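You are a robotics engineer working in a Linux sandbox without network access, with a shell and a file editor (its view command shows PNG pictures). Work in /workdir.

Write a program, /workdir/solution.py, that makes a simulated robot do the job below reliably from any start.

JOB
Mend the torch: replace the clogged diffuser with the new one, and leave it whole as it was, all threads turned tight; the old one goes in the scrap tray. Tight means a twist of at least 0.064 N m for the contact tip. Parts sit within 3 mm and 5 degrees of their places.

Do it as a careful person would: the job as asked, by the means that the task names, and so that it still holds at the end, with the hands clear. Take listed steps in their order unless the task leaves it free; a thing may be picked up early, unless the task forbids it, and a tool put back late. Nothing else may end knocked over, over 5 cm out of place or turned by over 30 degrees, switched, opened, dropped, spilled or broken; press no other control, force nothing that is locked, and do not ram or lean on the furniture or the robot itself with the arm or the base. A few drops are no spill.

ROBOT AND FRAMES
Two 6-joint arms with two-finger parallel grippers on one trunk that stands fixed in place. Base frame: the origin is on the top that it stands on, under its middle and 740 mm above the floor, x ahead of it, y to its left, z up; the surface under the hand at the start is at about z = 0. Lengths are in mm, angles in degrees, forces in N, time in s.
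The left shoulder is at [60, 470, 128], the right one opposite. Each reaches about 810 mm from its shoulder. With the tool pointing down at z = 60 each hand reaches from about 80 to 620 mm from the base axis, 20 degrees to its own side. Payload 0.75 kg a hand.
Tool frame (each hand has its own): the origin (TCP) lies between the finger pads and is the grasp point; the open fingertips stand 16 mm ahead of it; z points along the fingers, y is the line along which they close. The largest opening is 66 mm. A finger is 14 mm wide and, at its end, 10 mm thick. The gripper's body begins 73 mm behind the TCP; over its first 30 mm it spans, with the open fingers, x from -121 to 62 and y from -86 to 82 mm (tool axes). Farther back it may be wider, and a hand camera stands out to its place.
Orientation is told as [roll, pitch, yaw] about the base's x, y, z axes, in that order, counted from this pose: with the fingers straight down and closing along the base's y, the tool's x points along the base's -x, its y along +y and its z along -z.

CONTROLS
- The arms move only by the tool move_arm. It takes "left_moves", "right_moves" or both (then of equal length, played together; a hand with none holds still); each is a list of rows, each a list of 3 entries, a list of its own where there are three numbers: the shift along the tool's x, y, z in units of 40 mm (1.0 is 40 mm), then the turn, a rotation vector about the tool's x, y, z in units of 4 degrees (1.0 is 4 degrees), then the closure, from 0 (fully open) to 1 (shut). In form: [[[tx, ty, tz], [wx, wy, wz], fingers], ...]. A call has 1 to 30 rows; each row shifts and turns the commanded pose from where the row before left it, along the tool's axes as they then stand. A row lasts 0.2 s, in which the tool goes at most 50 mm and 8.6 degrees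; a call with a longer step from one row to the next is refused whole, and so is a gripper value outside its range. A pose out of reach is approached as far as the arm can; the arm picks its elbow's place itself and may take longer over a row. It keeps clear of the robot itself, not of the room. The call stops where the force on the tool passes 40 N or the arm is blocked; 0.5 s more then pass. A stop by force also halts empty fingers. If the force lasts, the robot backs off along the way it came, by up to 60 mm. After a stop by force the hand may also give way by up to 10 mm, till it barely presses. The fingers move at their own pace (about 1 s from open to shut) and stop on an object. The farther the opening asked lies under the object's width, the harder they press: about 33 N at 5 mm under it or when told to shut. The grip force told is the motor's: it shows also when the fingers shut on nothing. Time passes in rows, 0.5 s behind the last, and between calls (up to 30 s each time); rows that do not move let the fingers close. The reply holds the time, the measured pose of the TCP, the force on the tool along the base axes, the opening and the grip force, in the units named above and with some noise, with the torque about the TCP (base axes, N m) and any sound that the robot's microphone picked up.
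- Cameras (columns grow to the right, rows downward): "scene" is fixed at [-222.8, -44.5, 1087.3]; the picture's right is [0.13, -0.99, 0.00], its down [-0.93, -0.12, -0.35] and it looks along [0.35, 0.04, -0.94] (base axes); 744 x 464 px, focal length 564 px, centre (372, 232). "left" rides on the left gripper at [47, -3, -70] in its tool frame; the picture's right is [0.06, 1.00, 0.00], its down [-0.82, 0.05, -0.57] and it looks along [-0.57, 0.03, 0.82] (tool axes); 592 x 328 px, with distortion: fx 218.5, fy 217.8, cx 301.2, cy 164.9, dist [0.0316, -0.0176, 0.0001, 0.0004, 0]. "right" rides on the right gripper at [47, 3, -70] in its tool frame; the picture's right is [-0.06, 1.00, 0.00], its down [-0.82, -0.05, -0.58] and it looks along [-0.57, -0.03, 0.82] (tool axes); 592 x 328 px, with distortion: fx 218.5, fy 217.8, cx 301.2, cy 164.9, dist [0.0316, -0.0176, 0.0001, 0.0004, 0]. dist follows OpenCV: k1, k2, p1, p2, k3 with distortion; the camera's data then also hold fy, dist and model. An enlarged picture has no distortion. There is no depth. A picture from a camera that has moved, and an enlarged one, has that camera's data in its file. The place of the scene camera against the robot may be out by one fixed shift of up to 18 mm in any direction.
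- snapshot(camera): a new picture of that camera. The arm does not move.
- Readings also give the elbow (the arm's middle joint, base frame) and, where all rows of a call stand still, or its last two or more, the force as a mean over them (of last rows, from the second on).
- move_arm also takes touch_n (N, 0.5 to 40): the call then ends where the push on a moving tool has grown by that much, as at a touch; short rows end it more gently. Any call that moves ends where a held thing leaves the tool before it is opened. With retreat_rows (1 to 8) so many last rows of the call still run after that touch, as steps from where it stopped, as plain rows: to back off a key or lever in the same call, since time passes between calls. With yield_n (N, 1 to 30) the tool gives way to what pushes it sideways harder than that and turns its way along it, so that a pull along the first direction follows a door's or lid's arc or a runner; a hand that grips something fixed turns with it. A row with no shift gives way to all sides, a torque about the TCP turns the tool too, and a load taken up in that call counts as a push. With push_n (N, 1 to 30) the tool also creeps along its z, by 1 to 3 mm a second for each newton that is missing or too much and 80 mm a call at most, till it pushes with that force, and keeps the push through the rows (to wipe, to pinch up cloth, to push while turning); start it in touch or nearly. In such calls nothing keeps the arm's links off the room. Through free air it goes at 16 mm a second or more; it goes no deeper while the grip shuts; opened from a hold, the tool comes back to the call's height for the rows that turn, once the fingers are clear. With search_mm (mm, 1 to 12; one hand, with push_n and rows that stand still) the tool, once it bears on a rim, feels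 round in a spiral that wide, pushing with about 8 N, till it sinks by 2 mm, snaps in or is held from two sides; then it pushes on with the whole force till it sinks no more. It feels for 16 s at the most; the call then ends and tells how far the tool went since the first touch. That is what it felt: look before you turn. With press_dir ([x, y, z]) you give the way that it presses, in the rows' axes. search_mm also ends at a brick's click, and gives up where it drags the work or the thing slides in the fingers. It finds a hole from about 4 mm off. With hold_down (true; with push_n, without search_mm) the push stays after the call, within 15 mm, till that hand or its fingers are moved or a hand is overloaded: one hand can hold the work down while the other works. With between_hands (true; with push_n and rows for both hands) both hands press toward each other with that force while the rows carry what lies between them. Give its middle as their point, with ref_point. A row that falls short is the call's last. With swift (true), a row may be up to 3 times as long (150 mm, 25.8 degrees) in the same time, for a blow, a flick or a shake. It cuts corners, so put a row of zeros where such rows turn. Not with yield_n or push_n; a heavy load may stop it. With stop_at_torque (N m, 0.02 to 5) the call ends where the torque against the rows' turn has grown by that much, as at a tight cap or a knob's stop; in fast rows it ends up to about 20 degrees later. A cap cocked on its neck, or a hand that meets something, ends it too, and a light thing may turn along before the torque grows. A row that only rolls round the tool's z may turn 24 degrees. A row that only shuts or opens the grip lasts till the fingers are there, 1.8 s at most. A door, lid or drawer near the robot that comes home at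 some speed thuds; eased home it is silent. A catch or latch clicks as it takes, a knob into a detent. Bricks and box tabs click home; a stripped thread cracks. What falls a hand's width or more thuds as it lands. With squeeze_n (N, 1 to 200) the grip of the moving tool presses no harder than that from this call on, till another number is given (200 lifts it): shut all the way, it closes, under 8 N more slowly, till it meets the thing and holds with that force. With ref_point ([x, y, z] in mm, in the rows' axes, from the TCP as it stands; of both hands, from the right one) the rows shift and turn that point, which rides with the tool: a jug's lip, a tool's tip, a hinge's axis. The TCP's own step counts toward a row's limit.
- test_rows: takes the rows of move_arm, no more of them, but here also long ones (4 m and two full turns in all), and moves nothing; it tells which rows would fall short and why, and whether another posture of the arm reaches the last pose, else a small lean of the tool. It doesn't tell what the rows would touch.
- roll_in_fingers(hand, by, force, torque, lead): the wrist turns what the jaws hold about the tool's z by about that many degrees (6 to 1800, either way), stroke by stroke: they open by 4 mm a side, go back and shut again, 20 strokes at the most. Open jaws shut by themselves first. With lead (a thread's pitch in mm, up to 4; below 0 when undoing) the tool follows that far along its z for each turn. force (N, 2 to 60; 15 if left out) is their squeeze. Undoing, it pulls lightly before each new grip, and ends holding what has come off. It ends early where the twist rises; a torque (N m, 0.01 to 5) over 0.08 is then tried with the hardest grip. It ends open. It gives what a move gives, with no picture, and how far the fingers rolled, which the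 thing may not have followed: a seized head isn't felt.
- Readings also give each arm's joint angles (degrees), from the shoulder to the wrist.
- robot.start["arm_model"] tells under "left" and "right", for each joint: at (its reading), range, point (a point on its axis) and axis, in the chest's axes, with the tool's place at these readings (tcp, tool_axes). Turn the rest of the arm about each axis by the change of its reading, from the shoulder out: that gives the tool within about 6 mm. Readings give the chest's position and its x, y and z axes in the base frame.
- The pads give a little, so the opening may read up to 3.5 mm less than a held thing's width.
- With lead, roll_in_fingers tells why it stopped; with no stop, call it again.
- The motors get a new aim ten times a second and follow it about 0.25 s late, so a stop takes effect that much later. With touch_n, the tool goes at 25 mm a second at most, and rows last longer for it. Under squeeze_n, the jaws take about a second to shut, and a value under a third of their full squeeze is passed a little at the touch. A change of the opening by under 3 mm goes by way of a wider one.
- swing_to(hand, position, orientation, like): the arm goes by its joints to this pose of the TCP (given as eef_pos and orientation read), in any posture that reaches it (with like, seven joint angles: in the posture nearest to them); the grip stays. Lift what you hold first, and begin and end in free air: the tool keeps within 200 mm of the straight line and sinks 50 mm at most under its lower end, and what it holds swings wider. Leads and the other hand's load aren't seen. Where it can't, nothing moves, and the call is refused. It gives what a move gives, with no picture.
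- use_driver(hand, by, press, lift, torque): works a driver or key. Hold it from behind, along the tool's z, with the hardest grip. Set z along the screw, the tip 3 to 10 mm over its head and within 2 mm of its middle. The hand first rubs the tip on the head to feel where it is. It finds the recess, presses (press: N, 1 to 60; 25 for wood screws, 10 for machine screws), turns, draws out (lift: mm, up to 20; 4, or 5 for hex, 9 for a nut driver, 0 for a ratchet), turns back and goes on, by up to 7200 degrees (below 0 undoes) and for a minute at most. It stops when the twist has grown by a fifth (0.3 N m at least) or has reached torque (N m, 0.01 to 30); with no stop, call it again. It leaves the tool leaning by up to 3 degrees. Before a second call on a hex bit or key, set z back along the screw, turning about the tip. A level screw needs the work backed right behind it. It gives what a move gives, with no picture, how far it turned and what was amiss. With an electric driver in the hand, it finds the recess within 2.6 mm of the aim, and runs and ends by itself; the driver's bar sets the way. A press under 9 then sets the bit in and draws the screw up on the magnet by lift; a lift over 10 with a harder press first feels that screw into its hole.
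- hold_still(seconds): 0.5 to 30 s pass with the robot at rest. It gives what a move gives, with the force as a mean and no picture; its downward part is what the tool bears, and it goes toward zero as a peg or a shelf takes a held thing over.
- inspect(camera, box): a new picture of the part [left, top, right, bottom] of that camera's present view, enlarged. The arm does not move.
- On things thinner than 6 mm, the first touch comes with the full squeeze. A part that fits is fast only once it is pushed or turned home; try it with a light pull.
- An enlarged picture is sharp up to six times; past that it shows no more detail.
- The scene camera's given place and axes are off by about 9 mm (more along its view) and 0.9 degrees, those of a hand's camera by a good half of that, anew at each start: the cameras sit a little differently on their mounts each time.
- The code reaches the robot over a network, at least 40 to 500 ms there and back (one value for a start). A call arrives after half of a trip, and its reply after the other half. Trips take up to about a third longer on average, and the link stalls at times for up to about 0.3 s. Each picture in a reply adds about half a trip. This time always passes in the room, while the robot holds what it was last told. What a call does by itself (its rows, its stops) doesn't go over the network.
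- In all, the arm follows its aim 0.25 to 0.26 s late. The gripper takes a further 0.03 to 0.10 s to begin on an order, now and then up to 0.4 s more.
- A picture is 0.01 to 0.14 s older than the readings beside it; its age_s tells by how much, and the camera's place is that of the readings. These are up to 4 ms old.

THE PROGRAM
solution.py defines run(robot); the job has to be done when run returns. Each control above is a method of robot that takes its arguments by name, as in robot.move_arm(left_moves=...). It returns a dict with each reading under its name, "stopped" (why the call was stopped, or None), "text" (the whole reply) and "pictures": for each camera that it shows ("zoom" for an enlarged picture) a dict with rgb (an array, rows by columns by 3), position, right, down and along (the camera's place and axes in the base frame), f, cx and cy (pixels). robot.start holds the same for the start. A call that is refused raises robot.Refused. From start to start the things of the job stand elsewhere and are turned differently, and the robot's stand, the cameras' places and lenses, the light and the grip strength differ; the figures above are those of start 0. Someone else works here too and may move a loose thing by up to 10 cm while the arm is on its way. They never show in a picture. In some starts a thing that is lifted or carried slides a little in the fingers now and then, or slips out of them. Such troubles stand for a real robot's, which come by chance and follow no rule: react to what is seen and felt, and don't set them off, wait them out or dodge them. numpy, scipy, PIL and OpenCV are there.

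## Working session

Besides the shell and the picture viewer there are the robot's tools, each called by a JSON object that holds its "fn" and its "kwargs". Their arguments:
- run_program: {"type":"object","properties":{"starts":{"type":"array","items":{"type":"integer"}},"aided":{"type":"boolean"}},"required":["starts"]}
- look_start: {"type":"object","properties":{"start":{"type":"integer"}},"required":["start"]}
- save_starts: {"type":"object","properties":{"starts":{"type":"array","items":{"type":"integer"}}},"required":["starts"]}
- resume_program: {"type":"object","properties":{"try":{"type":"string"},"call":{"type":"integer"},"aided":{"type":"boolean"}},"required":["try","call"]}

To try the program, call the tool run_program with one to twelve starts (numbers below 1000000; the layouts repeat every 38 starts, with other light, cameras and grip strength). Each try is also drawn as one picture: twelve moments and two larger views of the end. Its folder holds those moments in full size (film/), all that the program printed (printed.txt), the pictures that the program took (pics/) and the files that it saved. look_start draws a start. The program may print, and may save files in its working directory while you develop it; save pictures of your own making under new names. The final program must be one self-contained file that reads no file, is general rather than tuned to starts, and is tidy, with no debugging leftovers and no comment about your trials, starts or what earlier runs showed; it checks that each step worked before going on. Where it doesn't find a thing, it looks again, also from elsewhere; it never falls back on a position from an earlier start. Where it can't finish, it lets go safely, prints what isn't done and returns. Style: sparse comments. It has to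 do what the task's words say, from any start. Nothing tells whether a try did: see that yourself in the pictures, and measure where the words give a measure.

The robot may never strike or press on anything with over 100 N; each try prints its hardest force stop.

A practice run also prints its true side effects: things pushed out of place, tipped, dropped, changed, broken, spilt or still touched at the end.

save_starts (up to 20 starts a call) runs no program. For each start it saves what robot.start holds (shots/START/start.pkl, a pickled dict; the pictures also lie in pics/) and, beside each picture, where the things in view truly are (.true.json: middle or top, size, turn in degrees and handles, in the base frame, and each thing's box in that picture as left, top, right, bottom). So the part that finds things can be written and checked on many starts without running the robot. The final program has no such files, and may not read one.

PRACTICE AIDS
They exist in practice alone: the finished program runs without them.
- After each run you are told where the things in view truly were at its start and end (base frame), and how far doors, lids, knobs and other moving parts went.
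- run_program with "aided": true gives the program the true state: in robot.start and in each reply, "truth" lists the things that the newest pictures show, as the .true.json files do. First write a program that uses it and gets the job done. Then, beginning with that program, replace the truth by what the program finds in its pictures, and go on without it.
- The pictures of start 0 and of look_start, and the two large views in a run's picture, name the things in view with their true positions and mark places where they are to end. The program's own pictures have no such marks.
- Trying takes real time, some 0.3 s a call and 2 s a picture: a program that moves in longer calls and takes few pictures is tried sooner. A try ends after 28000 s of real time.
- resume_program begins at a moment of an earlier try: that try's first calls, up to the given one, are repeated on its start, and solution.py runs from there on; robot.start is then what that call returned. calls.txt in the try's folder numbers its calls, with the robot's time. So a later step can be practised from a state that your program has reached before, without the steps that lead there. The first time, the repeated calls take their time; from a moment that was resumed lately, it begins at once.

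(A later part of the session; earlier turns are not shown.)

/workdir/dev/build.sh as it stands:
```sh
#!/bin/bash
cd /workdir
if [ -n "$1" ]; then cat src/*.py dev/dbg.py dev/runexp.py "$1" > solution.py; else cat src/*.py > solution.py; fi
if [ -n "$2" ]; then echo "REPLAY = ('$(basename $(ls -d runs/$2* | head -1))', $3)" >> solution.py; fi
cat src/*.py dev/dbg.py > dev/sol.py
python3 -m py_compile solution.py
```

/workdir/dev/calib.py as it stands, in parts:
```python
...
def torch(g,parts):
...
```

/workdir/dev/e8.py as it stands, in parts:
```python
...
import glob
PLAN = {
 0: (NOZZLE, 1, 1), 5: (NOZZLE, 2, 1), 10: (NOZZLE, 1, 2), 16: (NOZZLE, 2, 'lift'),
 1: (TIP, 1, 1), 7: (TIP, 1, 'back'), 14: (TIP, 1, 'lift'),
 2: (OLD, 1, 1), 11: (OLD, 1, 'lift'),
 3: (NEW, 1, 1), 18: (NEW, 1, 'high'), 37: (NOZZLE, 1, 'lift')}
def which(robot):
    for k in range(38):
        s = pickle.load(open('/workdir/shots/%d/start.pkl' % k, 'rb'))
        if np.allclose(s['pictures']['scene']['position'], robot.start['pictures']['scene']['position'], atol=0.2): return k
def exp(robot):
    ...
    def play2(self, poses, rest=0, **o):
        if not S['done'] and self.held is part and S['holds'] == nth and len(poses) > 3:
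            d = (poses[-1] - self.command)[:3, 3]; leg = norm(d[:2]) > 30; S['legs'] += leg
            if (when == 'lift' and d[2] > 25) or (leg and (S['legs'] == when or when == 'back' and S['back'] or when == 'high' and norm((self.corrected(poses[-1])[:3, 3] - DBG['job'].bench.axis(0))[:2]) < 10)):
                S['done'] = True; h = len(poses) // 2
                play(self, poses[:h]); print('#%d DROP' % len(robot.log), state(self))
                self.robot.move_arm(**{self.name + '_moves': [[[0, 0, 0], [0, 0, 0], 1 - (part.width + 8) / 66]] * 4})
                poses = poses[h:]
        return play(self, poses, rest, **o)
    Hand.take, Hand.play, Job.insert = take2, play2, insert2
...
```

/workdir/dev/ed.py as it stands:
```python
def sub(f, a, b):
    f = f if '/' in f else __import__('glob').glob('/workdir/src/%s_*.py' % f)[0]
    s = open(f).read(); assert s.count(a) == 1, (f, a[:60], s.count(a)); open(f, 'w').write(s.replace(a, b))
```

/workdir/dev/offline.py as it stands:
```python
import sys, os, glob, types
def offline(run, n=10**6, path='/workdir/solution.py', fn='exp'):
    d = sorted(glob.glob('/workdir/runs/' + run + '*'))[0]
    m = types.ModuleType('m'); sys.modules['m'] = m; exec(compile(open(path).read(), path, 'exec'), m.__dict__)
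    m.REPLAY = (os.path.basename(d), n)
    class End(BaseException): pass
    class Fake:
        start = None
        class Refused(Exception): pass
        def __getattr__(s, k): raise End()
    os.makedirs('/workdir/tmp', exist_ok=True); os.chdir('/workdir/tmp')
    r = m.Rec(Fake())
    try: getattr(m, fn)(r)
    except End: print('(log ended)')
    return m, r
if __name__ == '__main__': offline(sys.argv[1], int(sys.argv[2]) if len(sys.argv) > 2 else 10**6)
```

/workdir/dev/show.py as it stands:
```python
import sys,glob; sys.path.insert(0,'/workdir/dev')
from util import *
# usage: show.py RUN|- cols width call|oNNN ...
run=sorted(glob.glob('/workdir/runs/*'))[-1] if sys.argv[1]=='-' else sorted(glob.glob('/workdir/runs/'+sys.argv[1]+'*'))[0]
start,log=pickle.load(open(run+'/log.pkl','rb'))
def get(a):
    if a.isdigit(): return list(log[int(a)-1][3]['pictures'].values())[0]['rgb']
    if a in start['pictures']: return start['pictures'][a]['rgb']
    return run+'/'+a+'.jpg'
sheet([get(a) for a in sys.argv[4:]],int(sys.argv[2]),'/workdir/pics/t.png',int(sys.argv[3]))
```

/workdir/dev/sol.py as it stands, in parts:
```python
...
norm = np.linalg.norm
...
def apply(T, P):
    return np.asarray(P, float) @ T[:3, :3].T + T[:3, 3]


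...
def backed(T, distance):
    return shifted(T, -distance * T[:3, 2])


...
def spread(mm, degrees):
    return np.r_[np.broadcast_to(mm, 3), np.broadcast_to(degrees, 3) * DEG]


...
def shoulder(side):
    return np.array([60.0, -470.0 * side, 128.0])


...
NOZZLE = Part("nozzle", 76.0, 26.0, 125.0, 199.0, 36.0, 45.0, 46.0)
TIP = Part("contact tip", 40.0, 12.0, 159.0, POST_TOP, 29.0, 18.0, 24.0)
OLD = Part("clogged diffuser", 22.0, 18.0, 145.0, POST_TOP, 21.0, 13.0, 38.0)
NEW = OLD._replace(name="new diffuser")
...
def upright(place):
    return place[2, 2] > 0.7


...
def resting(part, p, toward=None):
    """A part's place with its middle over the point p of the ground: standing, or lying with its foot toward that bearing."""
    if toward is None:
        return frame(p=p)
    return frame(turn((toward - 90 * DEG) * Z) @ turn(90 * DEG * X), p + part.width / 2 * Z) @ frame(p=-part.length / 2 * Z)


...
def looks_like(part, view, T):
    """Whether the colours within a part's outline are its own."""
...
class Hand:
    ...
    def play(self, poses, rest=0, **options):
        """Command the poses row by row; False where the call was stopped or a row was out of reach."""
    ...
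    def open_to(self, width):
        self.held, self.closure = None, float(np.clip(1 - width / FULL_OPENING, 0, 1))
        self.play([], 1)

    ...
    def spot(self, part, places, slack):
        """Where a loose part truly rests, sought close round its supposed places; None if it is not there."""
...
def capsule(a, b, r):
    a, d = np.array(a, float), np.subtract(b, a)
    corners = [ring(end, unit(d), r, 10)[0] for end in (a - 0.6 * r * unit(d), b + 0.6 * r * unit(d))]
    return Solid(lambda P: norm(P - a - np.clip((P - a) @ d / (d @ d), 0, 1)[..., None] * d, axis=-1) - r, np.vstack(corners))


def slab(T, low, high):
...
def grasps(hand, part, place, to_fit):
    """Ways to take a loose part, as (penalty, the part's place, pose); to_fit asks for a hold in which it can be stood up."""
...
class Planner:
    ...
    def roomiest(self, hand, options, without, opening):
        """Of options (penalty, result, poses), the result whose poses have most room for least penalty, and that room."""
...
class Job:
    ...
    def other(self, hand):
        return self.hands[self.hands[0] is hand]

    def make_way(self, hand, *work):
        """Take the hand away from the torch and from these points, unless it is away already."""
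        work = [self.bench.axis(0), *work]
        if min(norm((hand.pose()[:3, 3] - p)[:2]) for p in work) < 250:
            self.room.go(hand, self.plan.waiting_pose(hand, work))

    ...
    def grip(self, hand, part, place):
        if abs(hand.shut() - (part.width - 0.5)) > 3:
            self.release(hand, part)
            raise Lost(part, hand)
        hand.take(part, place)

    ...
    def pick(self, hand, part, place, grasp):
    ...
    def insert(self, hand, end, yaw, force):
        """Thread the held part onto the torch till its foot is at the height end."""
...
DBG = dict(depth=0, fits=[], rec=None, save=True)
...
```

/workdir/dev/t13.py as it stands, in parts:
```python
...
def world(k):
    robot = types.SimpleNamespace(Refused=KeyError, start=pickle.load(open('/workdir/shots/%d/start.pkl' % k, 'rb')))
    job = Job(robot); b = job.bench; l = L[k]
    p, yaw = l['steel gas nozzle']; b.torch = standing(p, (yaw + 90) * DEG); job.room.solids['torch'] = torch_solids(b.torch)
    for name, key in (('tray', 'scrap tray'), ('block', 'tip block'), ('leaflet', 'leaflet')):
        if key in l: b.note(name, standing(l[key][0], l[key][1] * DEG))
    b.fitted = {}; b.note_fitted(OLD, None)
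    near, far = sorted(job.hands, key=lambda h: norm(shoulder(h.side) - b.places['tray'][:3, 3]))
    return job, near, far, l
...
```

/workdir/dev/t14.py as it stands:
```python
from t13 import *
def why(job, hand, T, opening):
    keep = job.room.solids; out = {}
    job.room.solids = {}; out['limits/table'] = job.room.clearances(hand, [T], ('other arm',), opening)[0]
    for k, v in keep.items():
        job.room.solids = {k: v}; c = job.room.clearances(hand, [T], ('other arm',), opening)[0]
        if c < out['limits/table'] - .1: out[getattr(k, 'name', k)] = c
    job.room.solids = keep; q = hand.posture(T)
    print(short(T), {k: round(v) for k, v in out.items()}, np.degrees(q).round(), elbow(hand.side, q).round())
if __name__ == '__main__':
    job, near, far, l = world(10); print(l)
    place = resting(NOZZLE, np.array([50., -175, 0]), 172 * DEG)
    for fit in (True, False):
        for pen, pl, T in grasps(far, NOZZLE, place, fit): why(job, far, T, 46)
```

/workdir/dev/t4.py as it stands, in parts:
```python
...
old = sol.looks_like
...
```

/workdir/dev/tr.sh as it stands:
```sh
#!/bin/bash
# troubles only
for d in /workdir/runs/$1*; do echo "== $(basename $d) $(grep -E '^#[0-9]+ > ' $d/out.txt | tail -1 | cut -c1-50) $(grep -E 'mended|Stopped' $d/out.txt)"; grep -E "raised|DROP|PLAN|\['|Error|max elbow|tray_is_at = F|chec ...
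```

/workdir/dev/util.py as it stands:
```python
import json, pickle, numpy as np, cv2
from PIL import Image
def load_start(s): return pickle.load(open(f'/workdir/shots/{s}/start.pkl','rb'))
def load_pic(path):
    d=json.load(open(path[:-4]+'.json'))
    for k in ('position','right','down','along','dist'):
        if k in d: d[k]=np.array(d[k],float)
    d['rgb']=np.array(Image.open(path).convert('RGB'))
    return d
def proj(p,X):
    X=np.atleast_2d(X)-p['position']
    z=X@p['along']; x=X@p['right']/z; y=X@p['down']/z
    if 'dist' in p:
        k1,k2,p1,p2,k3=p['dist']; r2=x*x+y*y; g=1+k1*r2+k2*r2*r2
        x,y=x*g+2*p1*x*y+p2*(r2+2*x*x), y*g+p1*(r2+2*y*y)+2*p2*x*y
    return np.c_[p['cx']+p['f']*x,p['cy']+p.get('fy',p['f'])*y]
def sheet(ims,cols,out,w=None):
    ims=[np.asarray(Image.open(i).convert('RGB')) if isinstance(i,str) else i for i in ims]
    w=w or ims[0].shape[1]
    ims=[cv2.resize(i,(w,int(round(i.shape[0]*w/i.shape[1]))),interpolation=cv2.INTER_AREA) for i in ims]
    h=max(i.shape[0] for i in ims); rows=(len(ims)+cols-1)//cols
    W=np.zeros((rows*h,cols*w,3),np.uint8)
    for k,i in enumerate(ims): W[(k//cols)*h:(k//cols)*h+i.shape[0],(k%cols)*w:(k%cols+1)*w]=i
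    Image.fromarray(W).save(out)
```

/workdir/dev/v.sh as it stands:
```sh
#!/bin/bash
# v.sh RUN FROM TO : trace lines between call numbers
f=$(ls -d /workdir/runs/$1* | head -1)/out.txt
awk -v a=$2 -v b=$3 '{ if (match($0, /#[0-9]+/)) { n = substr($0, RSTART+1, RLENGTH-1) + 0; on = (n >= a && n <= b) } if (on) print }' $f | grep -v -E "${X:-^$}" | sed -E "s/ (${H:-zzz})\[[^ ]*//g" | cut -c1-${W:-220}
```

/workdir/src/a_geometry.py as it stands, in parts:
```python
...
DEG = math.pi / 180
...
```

View /workdir/pics/t.png

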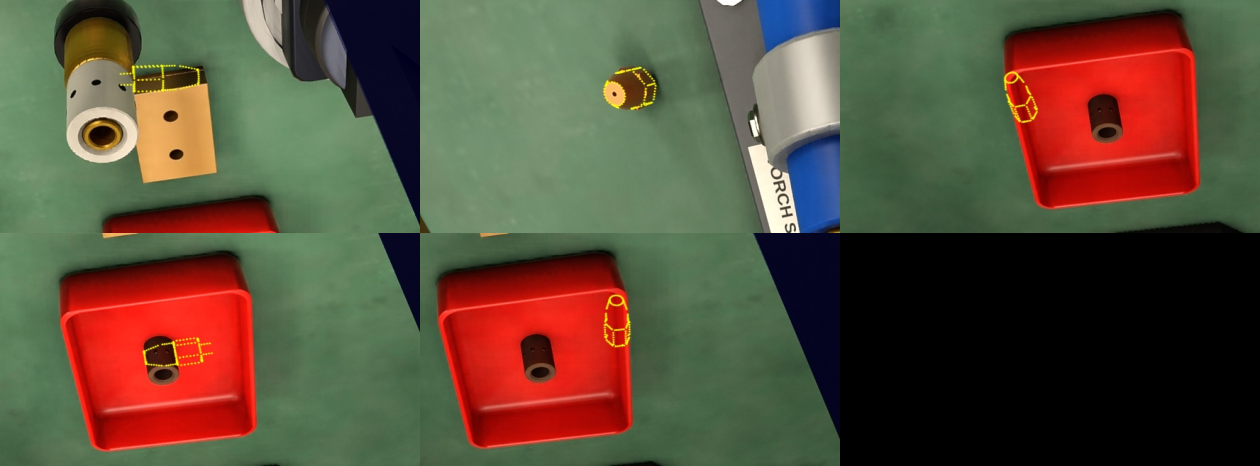

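```bash
cd /workdir/dev; python3 - <<'E'
from ed import sub
sub('d', "doubt = spread([5, 5, 2], 0.5) if upright(place)", "doubt = spread([5, 5, 2], [0.5, 0.5, 20]) if upright(place)")
sub('d', '''            if fit.match > best and fit.count > 40 and looks_like(part, view, fit.T):
''', '''            sure = len(places) == 1 and fit.match > 0.72
            if fit.match > best and fit.count > 40 and (sure or looks_like(part, view, fit.T)):
''')
sub('e', '''    return [slab(place, (-29, -44, 0), (149, 44, 14)), capsule(knee, knee + 50 * axis, 12), capsule(knee + 62 * axis, knee + 150 * axis, 19),
            capsule(knee + 90 * axis, knee + 106 * axis, 26), capsule(*apply(place, [(90, 0, 0), (90, 0, 50)]), 28)]
''', '''    return [slab(place, (-29, -44, 0), (149, 44, 8)), slab(place, (-21, -38, 0), (141, 38, 14)),
            capsule(knee, knee + 50 * axis, 12), capsule(knee + 62 * axis, knee + 150 * axis, 19),
            capsule(knee + 90 * axis, knee + 106 * axis, 26), capsule(*apply(place, [(90, 0, 0), (90, 0, 50)]), 28)]
''')
sub('h', "((0, 45, 0), (0, 38, 3), (180, -30, 6)) if to_fit else", "((0, 45, 0), (0, 38, 3)) if to_fit else")
sub('h', '''        options = [(penalty, (place, pose), [backed(pose, back) for back in (0, 30, 65)]) for penalty, place, pose in grasps(hand, part, place, to_fit)]
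        return self.roomiest(hand, options, (part,), part.opening)
''', '''        """The best way to take a loose part, as (its place, pose, opening), and its room."""
        options = [(penalty, (place, pose), [backed(pose, back) for back in (0, 30, 65)]) for penalty, place, pose in grasps(hand, part, place, to_fit)]
        for opening in (part.opening, part.width + 8):
            way, room = self.roomiest(hand, options, (part,), opening)
            if room > 6:
                break
        return (*way, opening), room
''')
sub('h', '''        awkward = sum(np.maximum(np.abs(norm((spots - shoulder(h.side))[:, :2], axis=1) - 380) - 70, 0) for h in {hand, taker})
''', '''        handy = 460 if hand.holds_crosswise() else 380
        awkward = sum(np.maximum(np.abs(norm((spots - shoulder(h.side))[:, :2], axis=1) - handy) - 70, 0) for h in {hand, taker})
''')
sub('d', '''    def holding_at(self, p, yaw):
        """The pose in which the held part rests on p: standing, or lying if it is held crosswise."""
        if abs(self.grip[2, 2]) < 0.4:
''', '''    def holds_crosswise(self):
        return abs(self.grip[2, 2]) < 0.4

    def holding_at(self, p, yaw):
        """The pose in which the held part rests on p: standing, or lying if it is held crosswise."""
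        if self.holds_crosswise():
''')
sub('i', '''    def pick(self, hand, part, place, grasp):
        self.make_way(self.other(hand), place[:3, 3])
        hand.open_to(part.opening)
''', '''    def pick(self, hand, part, place, grasp, opening):
        self.make_way(self.other(hand), place[:3, 3])
        hand.open_to(opening)
''')
sub('i', "if max(room, other_room) < 0:", "if max(room, other_room) < -4:")
E
sed -i 's/(yaw + 90) \* DEG/(yaw + 180) * DEG/' t13.py; cd ..; dev/build.sh dev/e8.py; cd dev; cat > t15.py <<'E'
import offline, io, contextlib, numpy as np, sys
with contextlib.redirect_stdout(io.StringIO()):
    m, r = offline.offline('030_start7', 268, '/workdir/runs/030_start7/solution.py')
import sol
job = m.DBG['job']; old = job.hands[1]; print(job.bench.torch.round(1))
class H(sol.Hand):
    def __init__(s): s.__dict__.update(old.__dict__); s.robot = type('R', (), dict(inspect=lambda _, **k: r.log[267][3]))()
sol.DBG['rec'] = r; sol.DBG['save'] = False
p = np.array([193.6, -152.7, 0])
H().spot(sol.TIP, [sol.resting(sol.TIP, p, a) for a in [None] + list(np.arange(0, 360, 12) * sol.DEG)], 8 + 40 / 3)
E
python3 t15.py; python3 t10.py spot | tail -12;  python3 t13.py
```

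```text
[[  0.    1.    0.  113. ]
 [ -1.    0.    0.  -44.3]
 [  0.    0.    1.    0. ]
 [  0.    0.    0.    1. ]]
#268 spot = [ 189.6 -152.6    0. ]@0 | r [ 104.8 -111.1  233.8] yaw 83 tilt [0.4 0.3] sup -0.0 tz 0.03 w 66.0 m0.78/112 new[105,-40,156]/0 con[182,-150,20]/0 ste[-27,-176,38]/0 clo[85,223,15]/0
start18 286 16 there False m0.62 None
new 70 [0.81 0.85 0.92] [2.21 1.14]
start11 60 1 there True m0.70 [-0.44 -1.55  0.  ]
start16 56 1 there True m0.65 [-2.33  1.99  0.  ]
start20 58 1 there True m0.71 [3.48 0.57 0.  ]
start20 378 1 there True m0.75 [ 1.37 -1.09  0.  ]
start21 381 1 there True m0.71 [10.52 -4.37  0.  ]
start22 530 1 there True m0.75 [-1.2   0.17  0.  ]
start27 417 1 there True m0.73 [ 0.8  -0.04  0.  ]
start9 392 1 there True m0.75 [2.19 2.79 0.  ]
ste 100 [0.65 0.76 0.84] [1.   0.49]
clo 21 [0.82 0.86 0.9 ] [0.42 0.22]
1 right [307. 144.   0.] D -19 T -14
1 right [237.  52.   0.] D -0 T -1
7 left [120.  18.   0.] D -0 T 4
269 3 1
```

```bash
cd /workdir/dev; python3 - <<'E'
from ed import sub
s = open('e8.py').read()
a, b = s.index('PLAN = {'), s.index('def which')
s = s[:a] + '''PLAN = {
 0: (NOZZLE, 1, 1), 5: (NOZZLE, 1, 1), 10: (NOZZLE, 1, 2), 16: (NOZZLE, 2, 'high'), 4: (NOZZLE, 2, 'high'), 12: (NOZZLE, 1, 1), 20: (NOZZLE, 2, 1), 23: (NOZZLE, 1, 1),
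 7: (TIP, 1, 'back'), 6: (TIP, 1, 'back'), 2: (OLD, 1, 1), 18: (NEW, 1, 'high')}
''' + s[b:]
s = s.replace('''                self.robot.move_arm(**{self.name + '_moves': [[[0, 0, 0], [0, 0, 0], 1 - (part.width + 8) / 66]] * 4})
                poses = poses[h:]
''', '''                self.held, self.closure = None, 1 - (part.width + 8) / 66
                play(self, poses[h:], 3); self.held, self.closure = part, 1.0
                poses, rest = [], 4
''').replace("h = len(poses) // 2", "h = max(1, len(poses) // 3)")
open('e8.py', 'w').write(s)
E
cd ..; dev/build.sh dev/e8.py
```

```text
(no output)
```

{"fn": "run_program", "kwargs": {"starts": [0,5,10,16,4,12,20,23,7,6,2,18], "aided": true}}

```text
start 0: the program ran to its end; ended at 662 s after 485 calls; force stops 0; side effects: none; picture: runs/031_start0/film.png
truly, at the start (base frame, mm): new diffuser middle [74.0, -202.0, 11.0], turned 156.0 degrees; contact tip middle [145.0, -10.0, 179.0], turned -90.0 degrees; steel gas nozzle middle [145.0, -10.0, 163.0], turned -90.0 degrees; scrap tray top [165.0, -270.0, 4.0], turned -90.0 degrees; scrap tray middle [165.0, -270.0, 15.0], turned -90.0 degrees; leaflet middle [426.0, -57.0, 133.0], turned -78.0 degrees; tip block middle [165.0, -140.0, 8.0], turned -90.0 degrees
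truly, at the end (base frame, mm): contact tip middle [145.0, -10.0, 179.0], turned -82.0 degrees; steel gas nozzle middle [145.0, -10.0, 163.0], turned -15.0 degrees; clogged diffuser middle [166.0, -272.0, 15.0], turned -108.0 degrees; scrap tray top [165.0, -270.0, 4.0], turned -90.0 degrees; scrap tray middle [165.0, -270.0, 15.0], turned -90.0 degrees; tip block middle [165.0, -140.0, 8.0], turned -90.0 degrees; leaflet middle [428.0, -57.0, 133.0], turned -79.0 degrees

start 5: the program ran to its end; ended at 652 s after 449 calls; force stops 0; side effects: none; picture: runs/031_start5/film.png
truly, at the start (base frame, mm): new diffuser middle [192.0, 221.0, 11.0], turned 175.0 degrees; steel gas nozzle middle [105.0, -40.0, 163.0], turned 90.0 degrees; scrap tray top [85.0, 220.0, 4.0], turned 90.0 degrees; scrap tray middle [85.0, 220.0, 15.0], turned 90.0 degrees
truly, at the end (base frame, mm): contact tip middle [105.0, -40.0, 179.0], turned -156.0 degrees; steel gas nozzle middle [105.0, -40.0, 163.0], turned -104.0 degrees; clogged diffuser middle [86.0, 217.0, 15.0], turned 150.0 degrees; scrap tray top [85.0, 220.0, 4.0], turned 90.0 degrees; scrap tray middle [85.0, 220.0, 15.0], turned 90.0 degrees; tip block middle [85.0, 90.0, 8.0], turned 90.0 degrees; leaflet middle [-205.0, -136.0, 133.0], turned 104.0 degrees

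start 10: the program ran to its end; ended at 853 s after 678 calls; force stops 0; side effects: none; picture: runs/031_start10/film.png
truly, at the start (base frame, mm): new diffuser middle [206.0, 150.0, 11.0], turned -100.0 degrees; steel gas nozzle middle [55.0, 10.0, 163.0], turned 90.0 degrees; scrap tray top [35.0, 270.0, 4.0], turned 90.0 degrees
truly, at the end (base frame, mm): new diffuser middle [55.0, 10.0, 156.0], turned -165.0 degrees; contact tip middle [55.0, 10.0, 179.0], turned 108.0 degrees; steel gas nozzle middle [55.0, 10.0, 163.0], turned -91.0 degrees; clogged diffuser middle [33.0, 254.0, 15.0], turned 125.0 degrees; scrap tray top [35.0, 270.0, 4.0], turned 90.0 degrees; scrap tray middle [35.0, 270.0, 15.0], turned 90.0 degrees; tip block middle [35.0, 140.0, 8.0], turned 90.0 degrees

start 16: the program ran to its end; ended at 717 s after 506 calls; force stops 0; side effects: none; picture: runs/031_start16/film.png
truly, at the start (base frame, mm): new diffuser middle [135.0, 42.0, 11.0], turned 131.0 degrees; steel gas nozzle middle [55.0, -40.0, 163.0], turned 90.0 degrees; scrap tray top [35.0, 220.0, 4.0], turned 90.0 degrees; scrap tray middle [35.0, 220.0, 15.0], turned 90.0 degrees; tip block middle [35.0, 90.0, 8.0], turned 90.0 degrees
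truly, at the end (base frame, mm): new diffuser middle [55.0, -40.0, 156.0], turned 150.0 degrees; contact tip middle [55.0, -40.0, 179.0], turned -171.0 degrees; steel gas nozzle middle [17.0, -110.0, 21.0], turned -10.0 degrees; clogged diffuser middle [35.0, 220.0, 15.0], turned 139.0 degrees; scrap tray top [35.0, 220.0, 4.0], turned 90.0 degrees; scrap tray middle [35.0, 220.0, 15.0], turned 90.0 degrees; tip block middle [35.0, 90.0, 8.0], turned 90.0 degrees; leaflet middle [-244.0, -93.0, 133.0], turned 74.0 degrees

start 4: the program ran to its end; ended at 630 s after 380 calls; force stops 0; side effects: none; picture: runs/031_start4/film.png
truly, at the start (base frame, mm): new diffuser middle [85.0, -76.0, 11.0], turned -58.0 degrees; steel gas nozzle middle [145.0, -10.0, 163.0], turned -90.0 degrees; scrap tray top [165.0, -270.0, 4.0], turned -90.0 degrees; scrap tray middle [165.0, -270.0, 15.0], turned -90.0 degrees; tip block middle [165.0, -140.0, 8.0], turned -90.0 degrees
truly, at the end (base frame, mm): new diffuser middle [145.0, -10.0, 156.0], turned -75.0 degrees; contact tip middle [145.0, -10.0, 179.0], turned -79.0 degrees; steel gas nozzle middle [115.0, 167.0, 13.0], turned -88.0 degrees; clogged diffuser middle [164.0, -271.0, 15.0], turned -152.0 degrees; scrap tray top [165.0, -270.0, 4.0], turned -90.0 degrees; scrap tray middle [165.0, -270.0, 15.0], turned -90.0 degrees; tip block middle [165.0, -140.0, 8.0], turned -90.0 degrees; leaflet middle [361.0, 46.0, 133.0], turned -74.0 degrees

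start 12: the program ran to its end; ended at 637 s after 465 calls; force stops 0; side effects: none; picture: runs/031_start12/film.png
truly, at the start (base frame, mm): new diffuser middle [49.0, -88.0, 11.0], turned -75.0 degrees; steel gas nozzle middle [145.0, -10.0, 163.0], turned -90.0 degrees; scrap tray top [165.0, -270.0, 4.0], turned -90.0 degrees; scrap tray middle [165.0, -270.0, 15.0], turned -90.0 degrees; tip block middle [165.0, -140.0, 8.0], turned -90.0 degrees
truly, at the end (base frame, mm): contact tip middle [145.0, -10.0, 179.0], turned -81.0 degrees; steel gas nozzle middle [145.0, -10.0, 163.0], turned -150.0 degrees; clogged diffuser middle [162.0, -272.0, 15.0], turned -153.0 degrees; scrap tray top [165.0, -270.0, 4.0], turned -90.0 degrees; scrap tray middle [165.0, -270.0, 15.0], turned -90.0 degrees; leaflet middle [434.0, 110.0, 133.0], turned -107.0 degrees; tip block middle [165.0, -140.0, 8.0], turned -90.0 degrees

start 20: the program ran to its end; ended at 805 s after 490 calls; force stops 0; side effects: none; picture: runs/031_start20/film.png
truly, at the start (base frame, mm): new diffuser middle [183.0, 1.0, 11.0], turned -46.0 degrees; steel gas nozzle middle [105.0, -40.0, 163.0], turned 90.0 degrees; scrap tray top [219.0, 150.0, 4.0], turned -162.0 degrees; tip block middle [85.0, 90.0, 8.0], turned 90.0 degrees
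truly, at the end (base frame, mm): contact tip middle [105.0, -40.0, 179.0], turned -157.0 degrees; steel gas nozzle middle [105.0, -39.0, 163.0], turned 140.0 degrees; clogged diffuser middle [218.0, 152.0, 15.0], turned 107.0 degrees; scrap tray top [219.0, 150.0, 4.0], turned -162.0 degrees; leaflet middle [-198.0, -110.0, 133.0], turned 93.0 degrees; tip block middle [85.0, 90.0, 8.0], turned 90.0 degrees; scrap tray middle [219.0, 150.0, 15.0], turned -162.0 degrees

start 23: the program ran to its end; ended at 687 s after 525 calls; force stops 0; side effects: none; picture: runs/031_start23/film.png
truly, at the start (base frame, mm): new diffuser middle [189.0, 57.0, 11.0], turned 165.0 degrees; steel gas nozzle middle [55.0, 10.0, 163.0], turned 90.0 degrees; scrap tray top [35.0, 270.0, 4.0], turned 90.0 degrees; scrap tray middle [35.0, 270.0, 15.0], turned 90.0 degrees
truly, at the end (base frame, mm): new diffuser middle [55.0, 10.0, 156.0], turned -153.0 degrees; contact tip middle [55.0, 10.0, 179.0], turned 109.0 degrees; steel gas nozzle middle [55.0, 10.0, 163.0], turned -56.0 degrees; clogged diffuser middle [33.0, 246.0, 15.0], turned 95.0 degrees; scrap tray top [35.0, 270.0, 4.0], turned 90.0 degrees; scrap tray middle [35.0, 270.0, 15.0], turned 90.0 degrees; tip block middle [35.0, 140.0, 8.0], turned 90.0 degrees

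start 7: the program ran to its end; ended at 803 s after 506 calls; force stops 0; side effects: none; picture: runs/031_start7/film.png
truly, at the start (base frame, mm): new diffuser middle [156.0, 76.0, 11.0], turned 148.0 degrees; steel gas nozzle middle [105.0, -40.0, 163.0], turned 90.0 degrees; scrap tray top [85.0, 220.0, 4.0], turned 90.0 degrees; scrap tray middle [85.0, 220.0, 15.0], turned 90.0 degrees; tip block middle [85.0, 90.0, 8.0], turned 90.0 degrees
truly, at the end (base frame, mm): contact tip middle [105.0, -40.0, 179.0], turned -155.0 degrees; steel gas nozzle middle [105.0, -39.0, 163.0], turned 86.0 degrees; clogged diffuser middle [88.0, 220.0, 15.0], turned 151.0 degrees; scrap tray top [85.0, 220.0, 4.0], turned 90.0 degrees; scrap tray middle [85.0, 220.0, 15.0], turned 90.0 degrees; tip block middle [85.0, 90.0, 8.0], turned 90.0 degrees; leaflet middle [-197.0, -21.0, 133.0], turned 82.0 degrees

start 6: the program ran to its end; ended at 798 s after 470 calls; force stops 0; side effects: none; picture: runs/031_start6/film.png
truly, at the start (base frame, mm): new diffuser middle [47.0, -165.0, 11.0], turned -135.0 degrees; steel gas nozzle middle [145.0, -10.0, 163.0], turned -90.0 degrees; scrap tray top [165.0, -270.0, 4.0], turned -90.0 degrees; scrap tray middle [165.0, -270.0, 15.0], turned -90.0 degrees; tip block middle [165.0, -140.0, 8.0], turned -90.0 degrees
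truly, at the end (base frame, mm): new diffuser middle [145.0, -10.0, 156.0], turned -129.0 degrees; contact tip middle [145.0, -10.0, 179.0], turned -18.0 degrees; steel gas nozzle middle [145.0, -10.0, 163.0], turned -76.0 degrees; clogged diffuser middle [164.0, -271.0, 15.0], turned -117.0 degrees; scrap tray top [165.0, -270.0, 4.0], turned -90.0 degrees; scrap tray middle [165.0, -270.0, 15.0], turned -90.0 degrees; tip block middle [165.0, -140.0, 8.0], turned -90.0 degrees; leaflet middle [387.0, 91.0, 133.0], turned -93.0 degrees

start 2: the program ran to its end; ended at 810 s after 456 calls; force stops 0; side effects: none; picture: runs/031_start2/film.png
truly, at the start (base frame, mm): new diffuser middle [94.0, -147.0, 11.0], turned 114.0 degrees; steel gas nozzle middle [145.0, -10.0, 163.0], turned -90.0 degrees; scrap tray top [165.0, -270.0, 4.0], turned -90.0 degrees; scrap tray middle [165.0, -270.0, 15.0], turned -90.0 degrees
truly, at the end (base frame, mm): new diffuser middle [145.0, -10.0, 156.0], turned 41.0 degrees; contact tip middle [145.0, -10.0, 179.0], turned -139.0 degrees; steel gas nozzle middle [145.0, -10.0, 163.0], turned -101.0 degrees; clogged diffuser middle [162.0, -269.0, 15.0], turned 44.0 degrees; scrap tray top [165.0, -270.0, 4.0], turned -90.0 degrees; leaflet middle [319.0, 38.0, 133.0], turned -94.0 degrees; scrap tray middle [165.0, -270.0, 15.0], turned -90.0 degrees; tip block middle [165.0, -140.0, 8.0], turned -90.0 degrees

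start 18: the program ran to its end; ended at 739 s after 613 calls; force stops 0; side effects: none; picture: runs/031_start18/film.png
truly, at the start (base frame, mm): new diffuser middle [201.0, -28.0, 11.0], turned -67.0 degrees; steel gas nozzle middle [55.0, -40.0, 163.0], turned 90.0 degrees; scrap tray top [148.0, 170.0, 4.0], turned -173.0 degrees
truly, at the end (base frame, mm): new diffuser middle [54.0, -40.0, 156.0], turned -71.0 degrees; contact tip middle [55.0, -40.0, 179.0], turned 159.0 degrees; steel gas nozzle middle [55.0, -40.0, 163.0], turned 80.0 degrees; clogged diffuser middle [153.0, 174.0, 15.0], turned 77.0 degrees; scrap tray top [148.0, 170.0, 4.0], turned -173.0 degrees; tip block middle [35.0, 90.0, 8.0], turned 90.0 degrees; scrap tray middle [148.0, 170.0, 15.0], turned -173.0 degrees; leaflet middle [-230.0, -150.0, 133.0], turned 71.0 degrees
```

```bash
cd /workdir; N=7 W=130 dev/tr.sh 031 | grep -v "max elbow\|PLAN\|thud\|raised Lost"; X='route' H='new|con|clo' W=170 dev/v.sh 031_start4 340 372 | grep -v "spot = None"
```

```text
== 031_start0 #366 > slip_on(l,nozzle,18.00) t=496 The torch is mended.
#47 DROP l [165.   32.8 265.5] yaw -77 tilt [-0.2  0.3] sup -0.1 tz 0.04 w 25.3 foot [164.9  32.1 228. ]
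#430 ['left hand out of reach, approached as far as the arm can: row 26 (row 26: joint 5 at its end (1 is at the shou']
== 031_start10 #569 > slip_on(r,nozzle,18.00) t=710 The torch is mended.
#53 DROP r [ -44.5 -185.3  202.7] yaw 90 tilt [ 0.8 10.1] sup 1.7 tz -0.01 w 25.4 foot [ -44.  -178.9  168.5]
#629 check_grip = 11.15 |  m0.92/98 grip [-34.6   0.   36. ] [42.9 -0. ]
#675 ['right hand out of reach, approached as far as the arm can: row 10 (row 10: joint 5 at its end (1 is at the sho']
== 031_start12 #357 > slip_on(l,nozzle,18.00) t=502 The torch is mended.
#47 DROP l [163.8  32.5 266.3] yaw -75 tilt [-0.  -0.3] sup -0.7 tz -0.01 w 25.4 foot [163.7  32.2 231.1]
#410 ['left hand out of reach, approached as far as the arm can: row 21 (row 21: joint 5 at its end (1 is at the shou']
#462 ['left hand out of reach, approached as far as the arm can: row 10 (row 10: joint 5 at its end (1 is at the shou']
== 031_start16 #504 > let_go() t=713 Stopped because there is no room to pick up the nozzle. Not done: nozzle on, hands clear.
#386 DROP r [  23.3 -138.4  272.9] yaw 89 tilt [0.  0.7] sup -2.4 tz -0.03 w 25.3 foot [  23.3 -137.8  238.4]
#499 slip_on raised Failed('there is no room to pick up the nozzle')
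#500 slip_on raised Failed('there is no room to pick up the nozzle')
== 031_start18 #542 > slip_on(r,nozzle,18.00) t=661 The torch is mended.
#312 DROP l [177.8 -36.2 216.2] yaw -72 tilt [ 0.2 -0.3] sup 2.3 tz 0.00 w 16.7 foot [177.6 -35.4 195.2]
== 031_start2 #390 > slip_on(l,nozzle,18.00) t=714 The torch is mended.
#50 check_grip = 12.73 |  m0.95/102 grip [ 0.3  0.2 51.1] [-0.  -0.1]
#64 ['left hand out of reach, approached as far as the arm can: row 22 (row 22: joint 5 at its end (1 is at the shou']
#189 DROP r [132.9 -41.2 191.8] yaw 66 tilt [-0.1 -1. ] sup 0.2 tz 0.02 w 16.2 foot [132.9 -41.3 171.2]
== 031_start20 #424 > slip_on(r,nozzle,18.00) t=707 The torch is mended.
#218 ['left hand out of reach, approached as far as the arm can: row 10 (row 10: joint 5 at its end (1 is at the shou']
#388 DROP r [ 191.  -193.6  139.4] yaw 62 tilt [-0.2 -0.5] sup -2.5 tz 0.04 w 25.6 foot [ 191.2 -193.1  104.9]
== 031_start23 #463 > slip_on(r,nozzle,18.00) t=605 The torch is mended.
#57 DROP r [ 76.5 -18.5 262.7] yaw 45 tilt [-0.2 -0.4] sup 0.1 tz 0.01 w 25.7 foot [ 76.4 -18.8 228.4]
#480 ['right hand out of reach, approached as far as the arm can: row 21 (row 21: joint 5 at its end (1 is at the sho']
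#482 ['right hand out of reach, approached as far as the arm can: row 9 (row 9: joint 5 at its end (1 is at the shoul']
#522 ['right hand out of reach, approached as far as the arm can: row 10 (row 10: joint 5 at its end (1 is at the sho']
== 031_start4 #378 > let_go() t=626 Stopped because there is no room to pick up the nozzle. Not done: nozzle on, hands clear.
#58 ['left hand out of reach, approached as far as the arm can: row 15 (row 15: joint 5 at its end (1 is at the shou']
#246 check_grip = 4.06 |  m0.99/75 grip [ 0.1 -0.  27.8] [ 1.2 -0.2]
#345 DROP l [ 61.8 162.9 237. ] yaw -91 tilt [-0.2  0.6] sup -2.3 tz 0.01 w 25.4 foot [ 61.6 162.5 204.6]
== 031_start5 #341 > slip_on(r,nozzle,18.00) t=502 The torch is mended.
#43 DROP r [125.4 -76.1 248.1] yaw 80 tilt [-0.5 -1. ] sup -0.7 tz -0.03 w 25.5 foot [125.  -77.3 212.5]
#365 check_grip = 4.82 |  m0.88/117 grip [-37.9  -0.    1.7] [57.2  0. ]
#403 ['right hand out of reach, approached as far as the arm can: row 24 (row 24: joint 5 at its end (1 is at the sho']
#446 ['right hand out of reach, approached as far as the arm can: row 10 (row 10: joint 5 at its end (1 is at the sho']
== 031_start6 #390 > slip_on(l,nozzle,18.00) t=682 The torch is mended.
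#258 DROP l [289.1 293.2 254.3] yaw -16 tilt [0.2 0.4] sup 0.3 tz -0.01 w 11.3 foot [289.4 293.4 226.3]
== 031_start7 #432 > slip_on(r,nozzle,18.00) t=699 The torch is mended.
#49 check_grip = 4.14 |  m0.92/91 grip [-0.4 -0.  33.6] [ 1.6 -0.2]
#263 DROP r [ 230.1 -215.7  171.6] yaw 67 tilt [0.7 0.1] sup -1.1 tz -0.02 w 11.2 foot [ 230.7 -215.5  142.7]
    #340 grip = None | l [ 41.8 200.   33.8] yaw -94 tilt [0.1 0.3] sup 4.4 tz 0.05 w 25.4 foot [ 41.8 199.7   0. ] 
    #340 note(nozzle,None) = None |  
    #342 check_grip = 2.98 |  m0.91/94 ste[36,208,78]/1 grip [-0.7 -0.1 32.4] [ 1.1 -0. ]
  #343 check_grip = 0.04 |  m0.94/94 ste[36,208,78]/1 grip [-0.7 -0.1 32.4] [ 1.1 -0. ]
  #343 heading_at_torch = (-1.39,8.20) |  
  #343 > insert(l,125.00,-1.39,18.00) t=569
#345 DROP l [ 61.8 162.9 237. ] yaw -91 tilt [-0.2  0.6] sup -2.3 tz 0.01 w 25.4 foot [ 61.6 162.5 204.6]
    #346 ['heard: thud']
  #347 insert raised Lost('the nozzle was lost')
#347 slip_on raised Lost('the nozzle was lost')
#347 > search(l,nozzle,[149.8 -15.5 271.1]) t=580
  #347 note(nozzle,None) = None |  
  #349 > seen_on_torch(l,nozzle) t=584
    #349 heading_at_torch = (-1.39,29.69) |  
      #351 sight = True | l [150.5 -15.7 273.7] yaw -80 tilt [-0.4 -0. ] sup 1.2 tz -0.07 w 66.0 m0.95/279 ste[115,167,13]/90
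    #352 height_over_seat = None |  m0.22/131 ste[115,167,13]/90
  #354 > find(l,nozzle,[149.8 -15.5 271.1]) t=589
    #355 strays = ([ 476.8 -612.2   38. ],[ 622.1 -559.9   38. ],[ 47.1 -25.3  38. ],[ 408.2 -657.7   38. ],[232.1 114.7  38. ],[ 215.5 -242.9   38. ]) |  
  #363 > find(l,nozzle,[149.8 -15.5 271.1]) t=602
    #364 strays = ([124.3 153.7  38. ],[206.6 170.3  38. ],[52.  -2.6 38. ],[ 565.  -564.7   38. ],[ 212.7 -224.8   38. ],[158.1  86.6  38. ]) |  
    #366 spot = [ 84.  161.6  13. ]@91/90 | l [ 93.   27.8 235.2] yaw -35 tilt [ 0.5 -0.3] sup -2.4 tz 0.00 w 66.0 m0.81/54 ste[115,167,13]/90
```

```bash
cd /workdir; X='route' H='new|con|clo' W=170 dev/v.sh 031_start4 367 374 | grep -v "spot = None"; cd dev; cat > t15.py <<'E'
from t14 import *
job, near, far, l = world(4)
place = resting(NOZZLE, np.array([122., 162, 0]), 181 * DEG)
for fit in (True, False):
    for pen, pl, T in grasps(far, NOZZLE, place, fit): why(job, far, T, 46); why(job, far, backed(T, 65), 46)
E
python3 t15.py; cd ..; python3 dev/show.py 031_start16 2 500 $(grep "spot = \[" runs/031_start16/out.txt | tail -2 | grep -oE "^ *#[0-9]+" | tr -d '# ' | sed 's/^/o/')
```

```text
    #373 spot = [ 84.9 160.1  13. ]@91/90 | l [111.7 208.7 169.3] yaw -78 tilt [ 0.1 -0.2] sup 0.5 tz -0.01 w 66.0 m0.81/85 ste[115,167,13]/90
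    #373 note(nozzle,[ 84.9 160.1  13. ]@91/90) = None |  
#373 > slip_on(l,nozzle,18.00) t=613
  #373 grasp = (([ 84.9 160.1  13. ]@91/90,[133.  161.1  17. ]@-179/38,34.00),-25.66) |  
  #373 grasp = (([ 84.9 160.1  13. ]@91/90,[122.9 160.9  17. ]@-179,34.00),-4.07) |  
  #373 grasp = (([ 84.9 160.1  13. ]@91/90,[122.9 160.9  17. ]@-179,34.00),-24.56) |  
#373 slip_on raised Failed('there is no room to pick up the nozzle')
#374 > slip_on(l,nozzle,18.00) t=617
  #374 grasp = (([ 84.9 160.1  13. ]@91/90,[133.  161.1  17. ]@-179/38,34.00),-25.66) |  
  #374 grasp = (([ 84.9 160.1  13. ]@91/90,[122.9 160.9  17. ]@-179,34.00),-4.07) |  
  #374 grasp = (([ 84.9 160.1  13. ]@91/90,[122.9 160.9  17. ]@-179,34.00),-24.56) |  
#374 slip_on raised Failed('there is no room to pick up the nozzle')
[133.  162.2  17. ]@-179/45 {'limits/table': 23, 'torch': -29, 'leaflet': -35} [  55.   23.  115.   37.   75. -145.] [159. 329. 381.]
[179. 163.  63.]@-179/45 {'limits/table': 69, 'torch': 10, 'leaflet': -45} [  49.   21.  107.   33.   86. -142.] [166. 346. 387.]
[132.1 162.2  17. ]@-179/38 {'limits/table': 27, 'torch': -31, 'leaflet': -12} [  57.   19.  117.   34.   70. -141.] [144. 339. 391.]
[172.1 162.9  68.2]@-179/38 {'limits/table': 78, 'torch': 8, 'leaflet': -31} [  52.   16.  109.   30.   81. -139.] [146. 359. 400.]
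[122. 162.  17.]@-179 {'limits/table': 26, 'torch': -10} [  79.    6.  126.   -0.   48. -100.] [ 78. 379. 419.]
[122. 162.  82.]@-179 {'limits/table': 91, 'torch': 15, 'leaflet': 84, 'post': 74} [  79.   -1.  121.   -0.   61. -100.] [ 70. 418. 429.]
[122. 162.  17.]@1 {'limits/table': 26, 'torch': -15, 'leaflet': 10} [ 79.   6. 126.  -0.  48.  80.] [ 78. 379. 419.]
[122. 162.  82.]@1 {'limits/table': 91, 'torch': 17, 'leaflet': 32, 'post': 74} [ 79.  -1. 121.  -0.  61.  80.] [ 70. 418. 429.]
[123.1 162.   17. ]@-179/15 {'limits/table': 26, 'torch': -18} [  70.    9.  123.   18.   54. -121.] [ 98. 369. 414.]
[139.9 162.3  79.8]@-179/15 {'limits/table': 89, 'torch': 8, 'leaflet': 46, 'post': 74} [  67.    3.  117.   15.   66. -119.] [ 90. 401. 424.]
[120.9 162.   17. ]@1/15 {'limits/table': 26, 'torch': -7} [ 88.   7. 128. -21.  47. 103.] [ 63. 376. 419.]
[104.1 161.7  79.8]@1/15 {'limits/table': 89, 'mast': 76, 'torch': 26, 'leaflet': 80, 'post': 82} [ 91.  -1. 123. -17.  60. 101.] [ 59. 417. 429.]
```

View /workdir/pics/t.png

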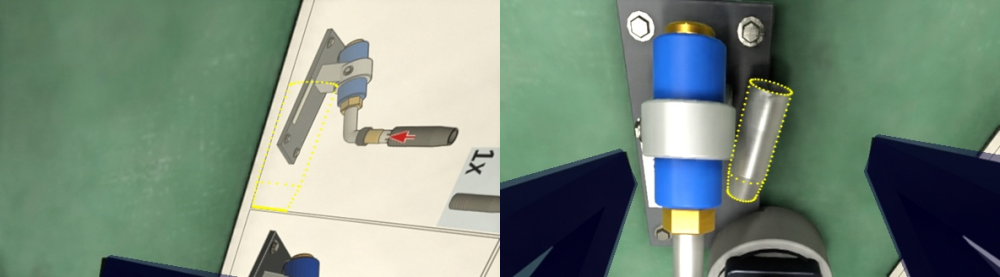

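```bash
cd /workdir; python3 - <<'E'
import sys; sys.path.insert(0,'dev')
from ed import sub
sub('i', "if max(room, other_room) < -4:", "if max(room, other_room) < -6:")
E
ls runs | head -12; for d in runs/00[1-4]*; do echo $d $(ls $d/pics | grep -c png) $(ls $d/pics | grep zoom.png | head -12 | tr '\n' ' '); done; ls pics | head -40
```

```text
003_start0
004_start0
004_start30
005_start0
006_start0
007_start0
008_start0
008_start2
008_start3
008_start8
009_start2
010_start0
runs/003_start0 14 001_zoom.png 002_zoom.png 003_zoom.png 004_zoom.png 005_zoom.png 006_zoom.png 007_zoom.png 008_zoom.png 009_zoom.png 010_zoom.png 011_zoom.png
runs/004_start0 3
runs/004_start30 3
f.png
sheet0.png
sheet12.png
sheet24.png
sheet36.png
t.png
t1.png
t2.png
z.png
```

```bash
cd /workdir; python3 - <<'E'
import cv2, glob, numpy as np
fs = sorted(glob.glob('runs/003_start0/pics/*zoom.png'))
ims = [cv2.resize(cv2.imread(f), (300, 180)) for f in fs]
while len(ims) % 4: ims.append(np.zeros_like(ims[0]))
cv2.imwrite('pics/t.png', np.vstack([np.hstack(ims[i:i+4]) for i in range(0, len(ims), 4)]))
E
```

```text
(no output)
```

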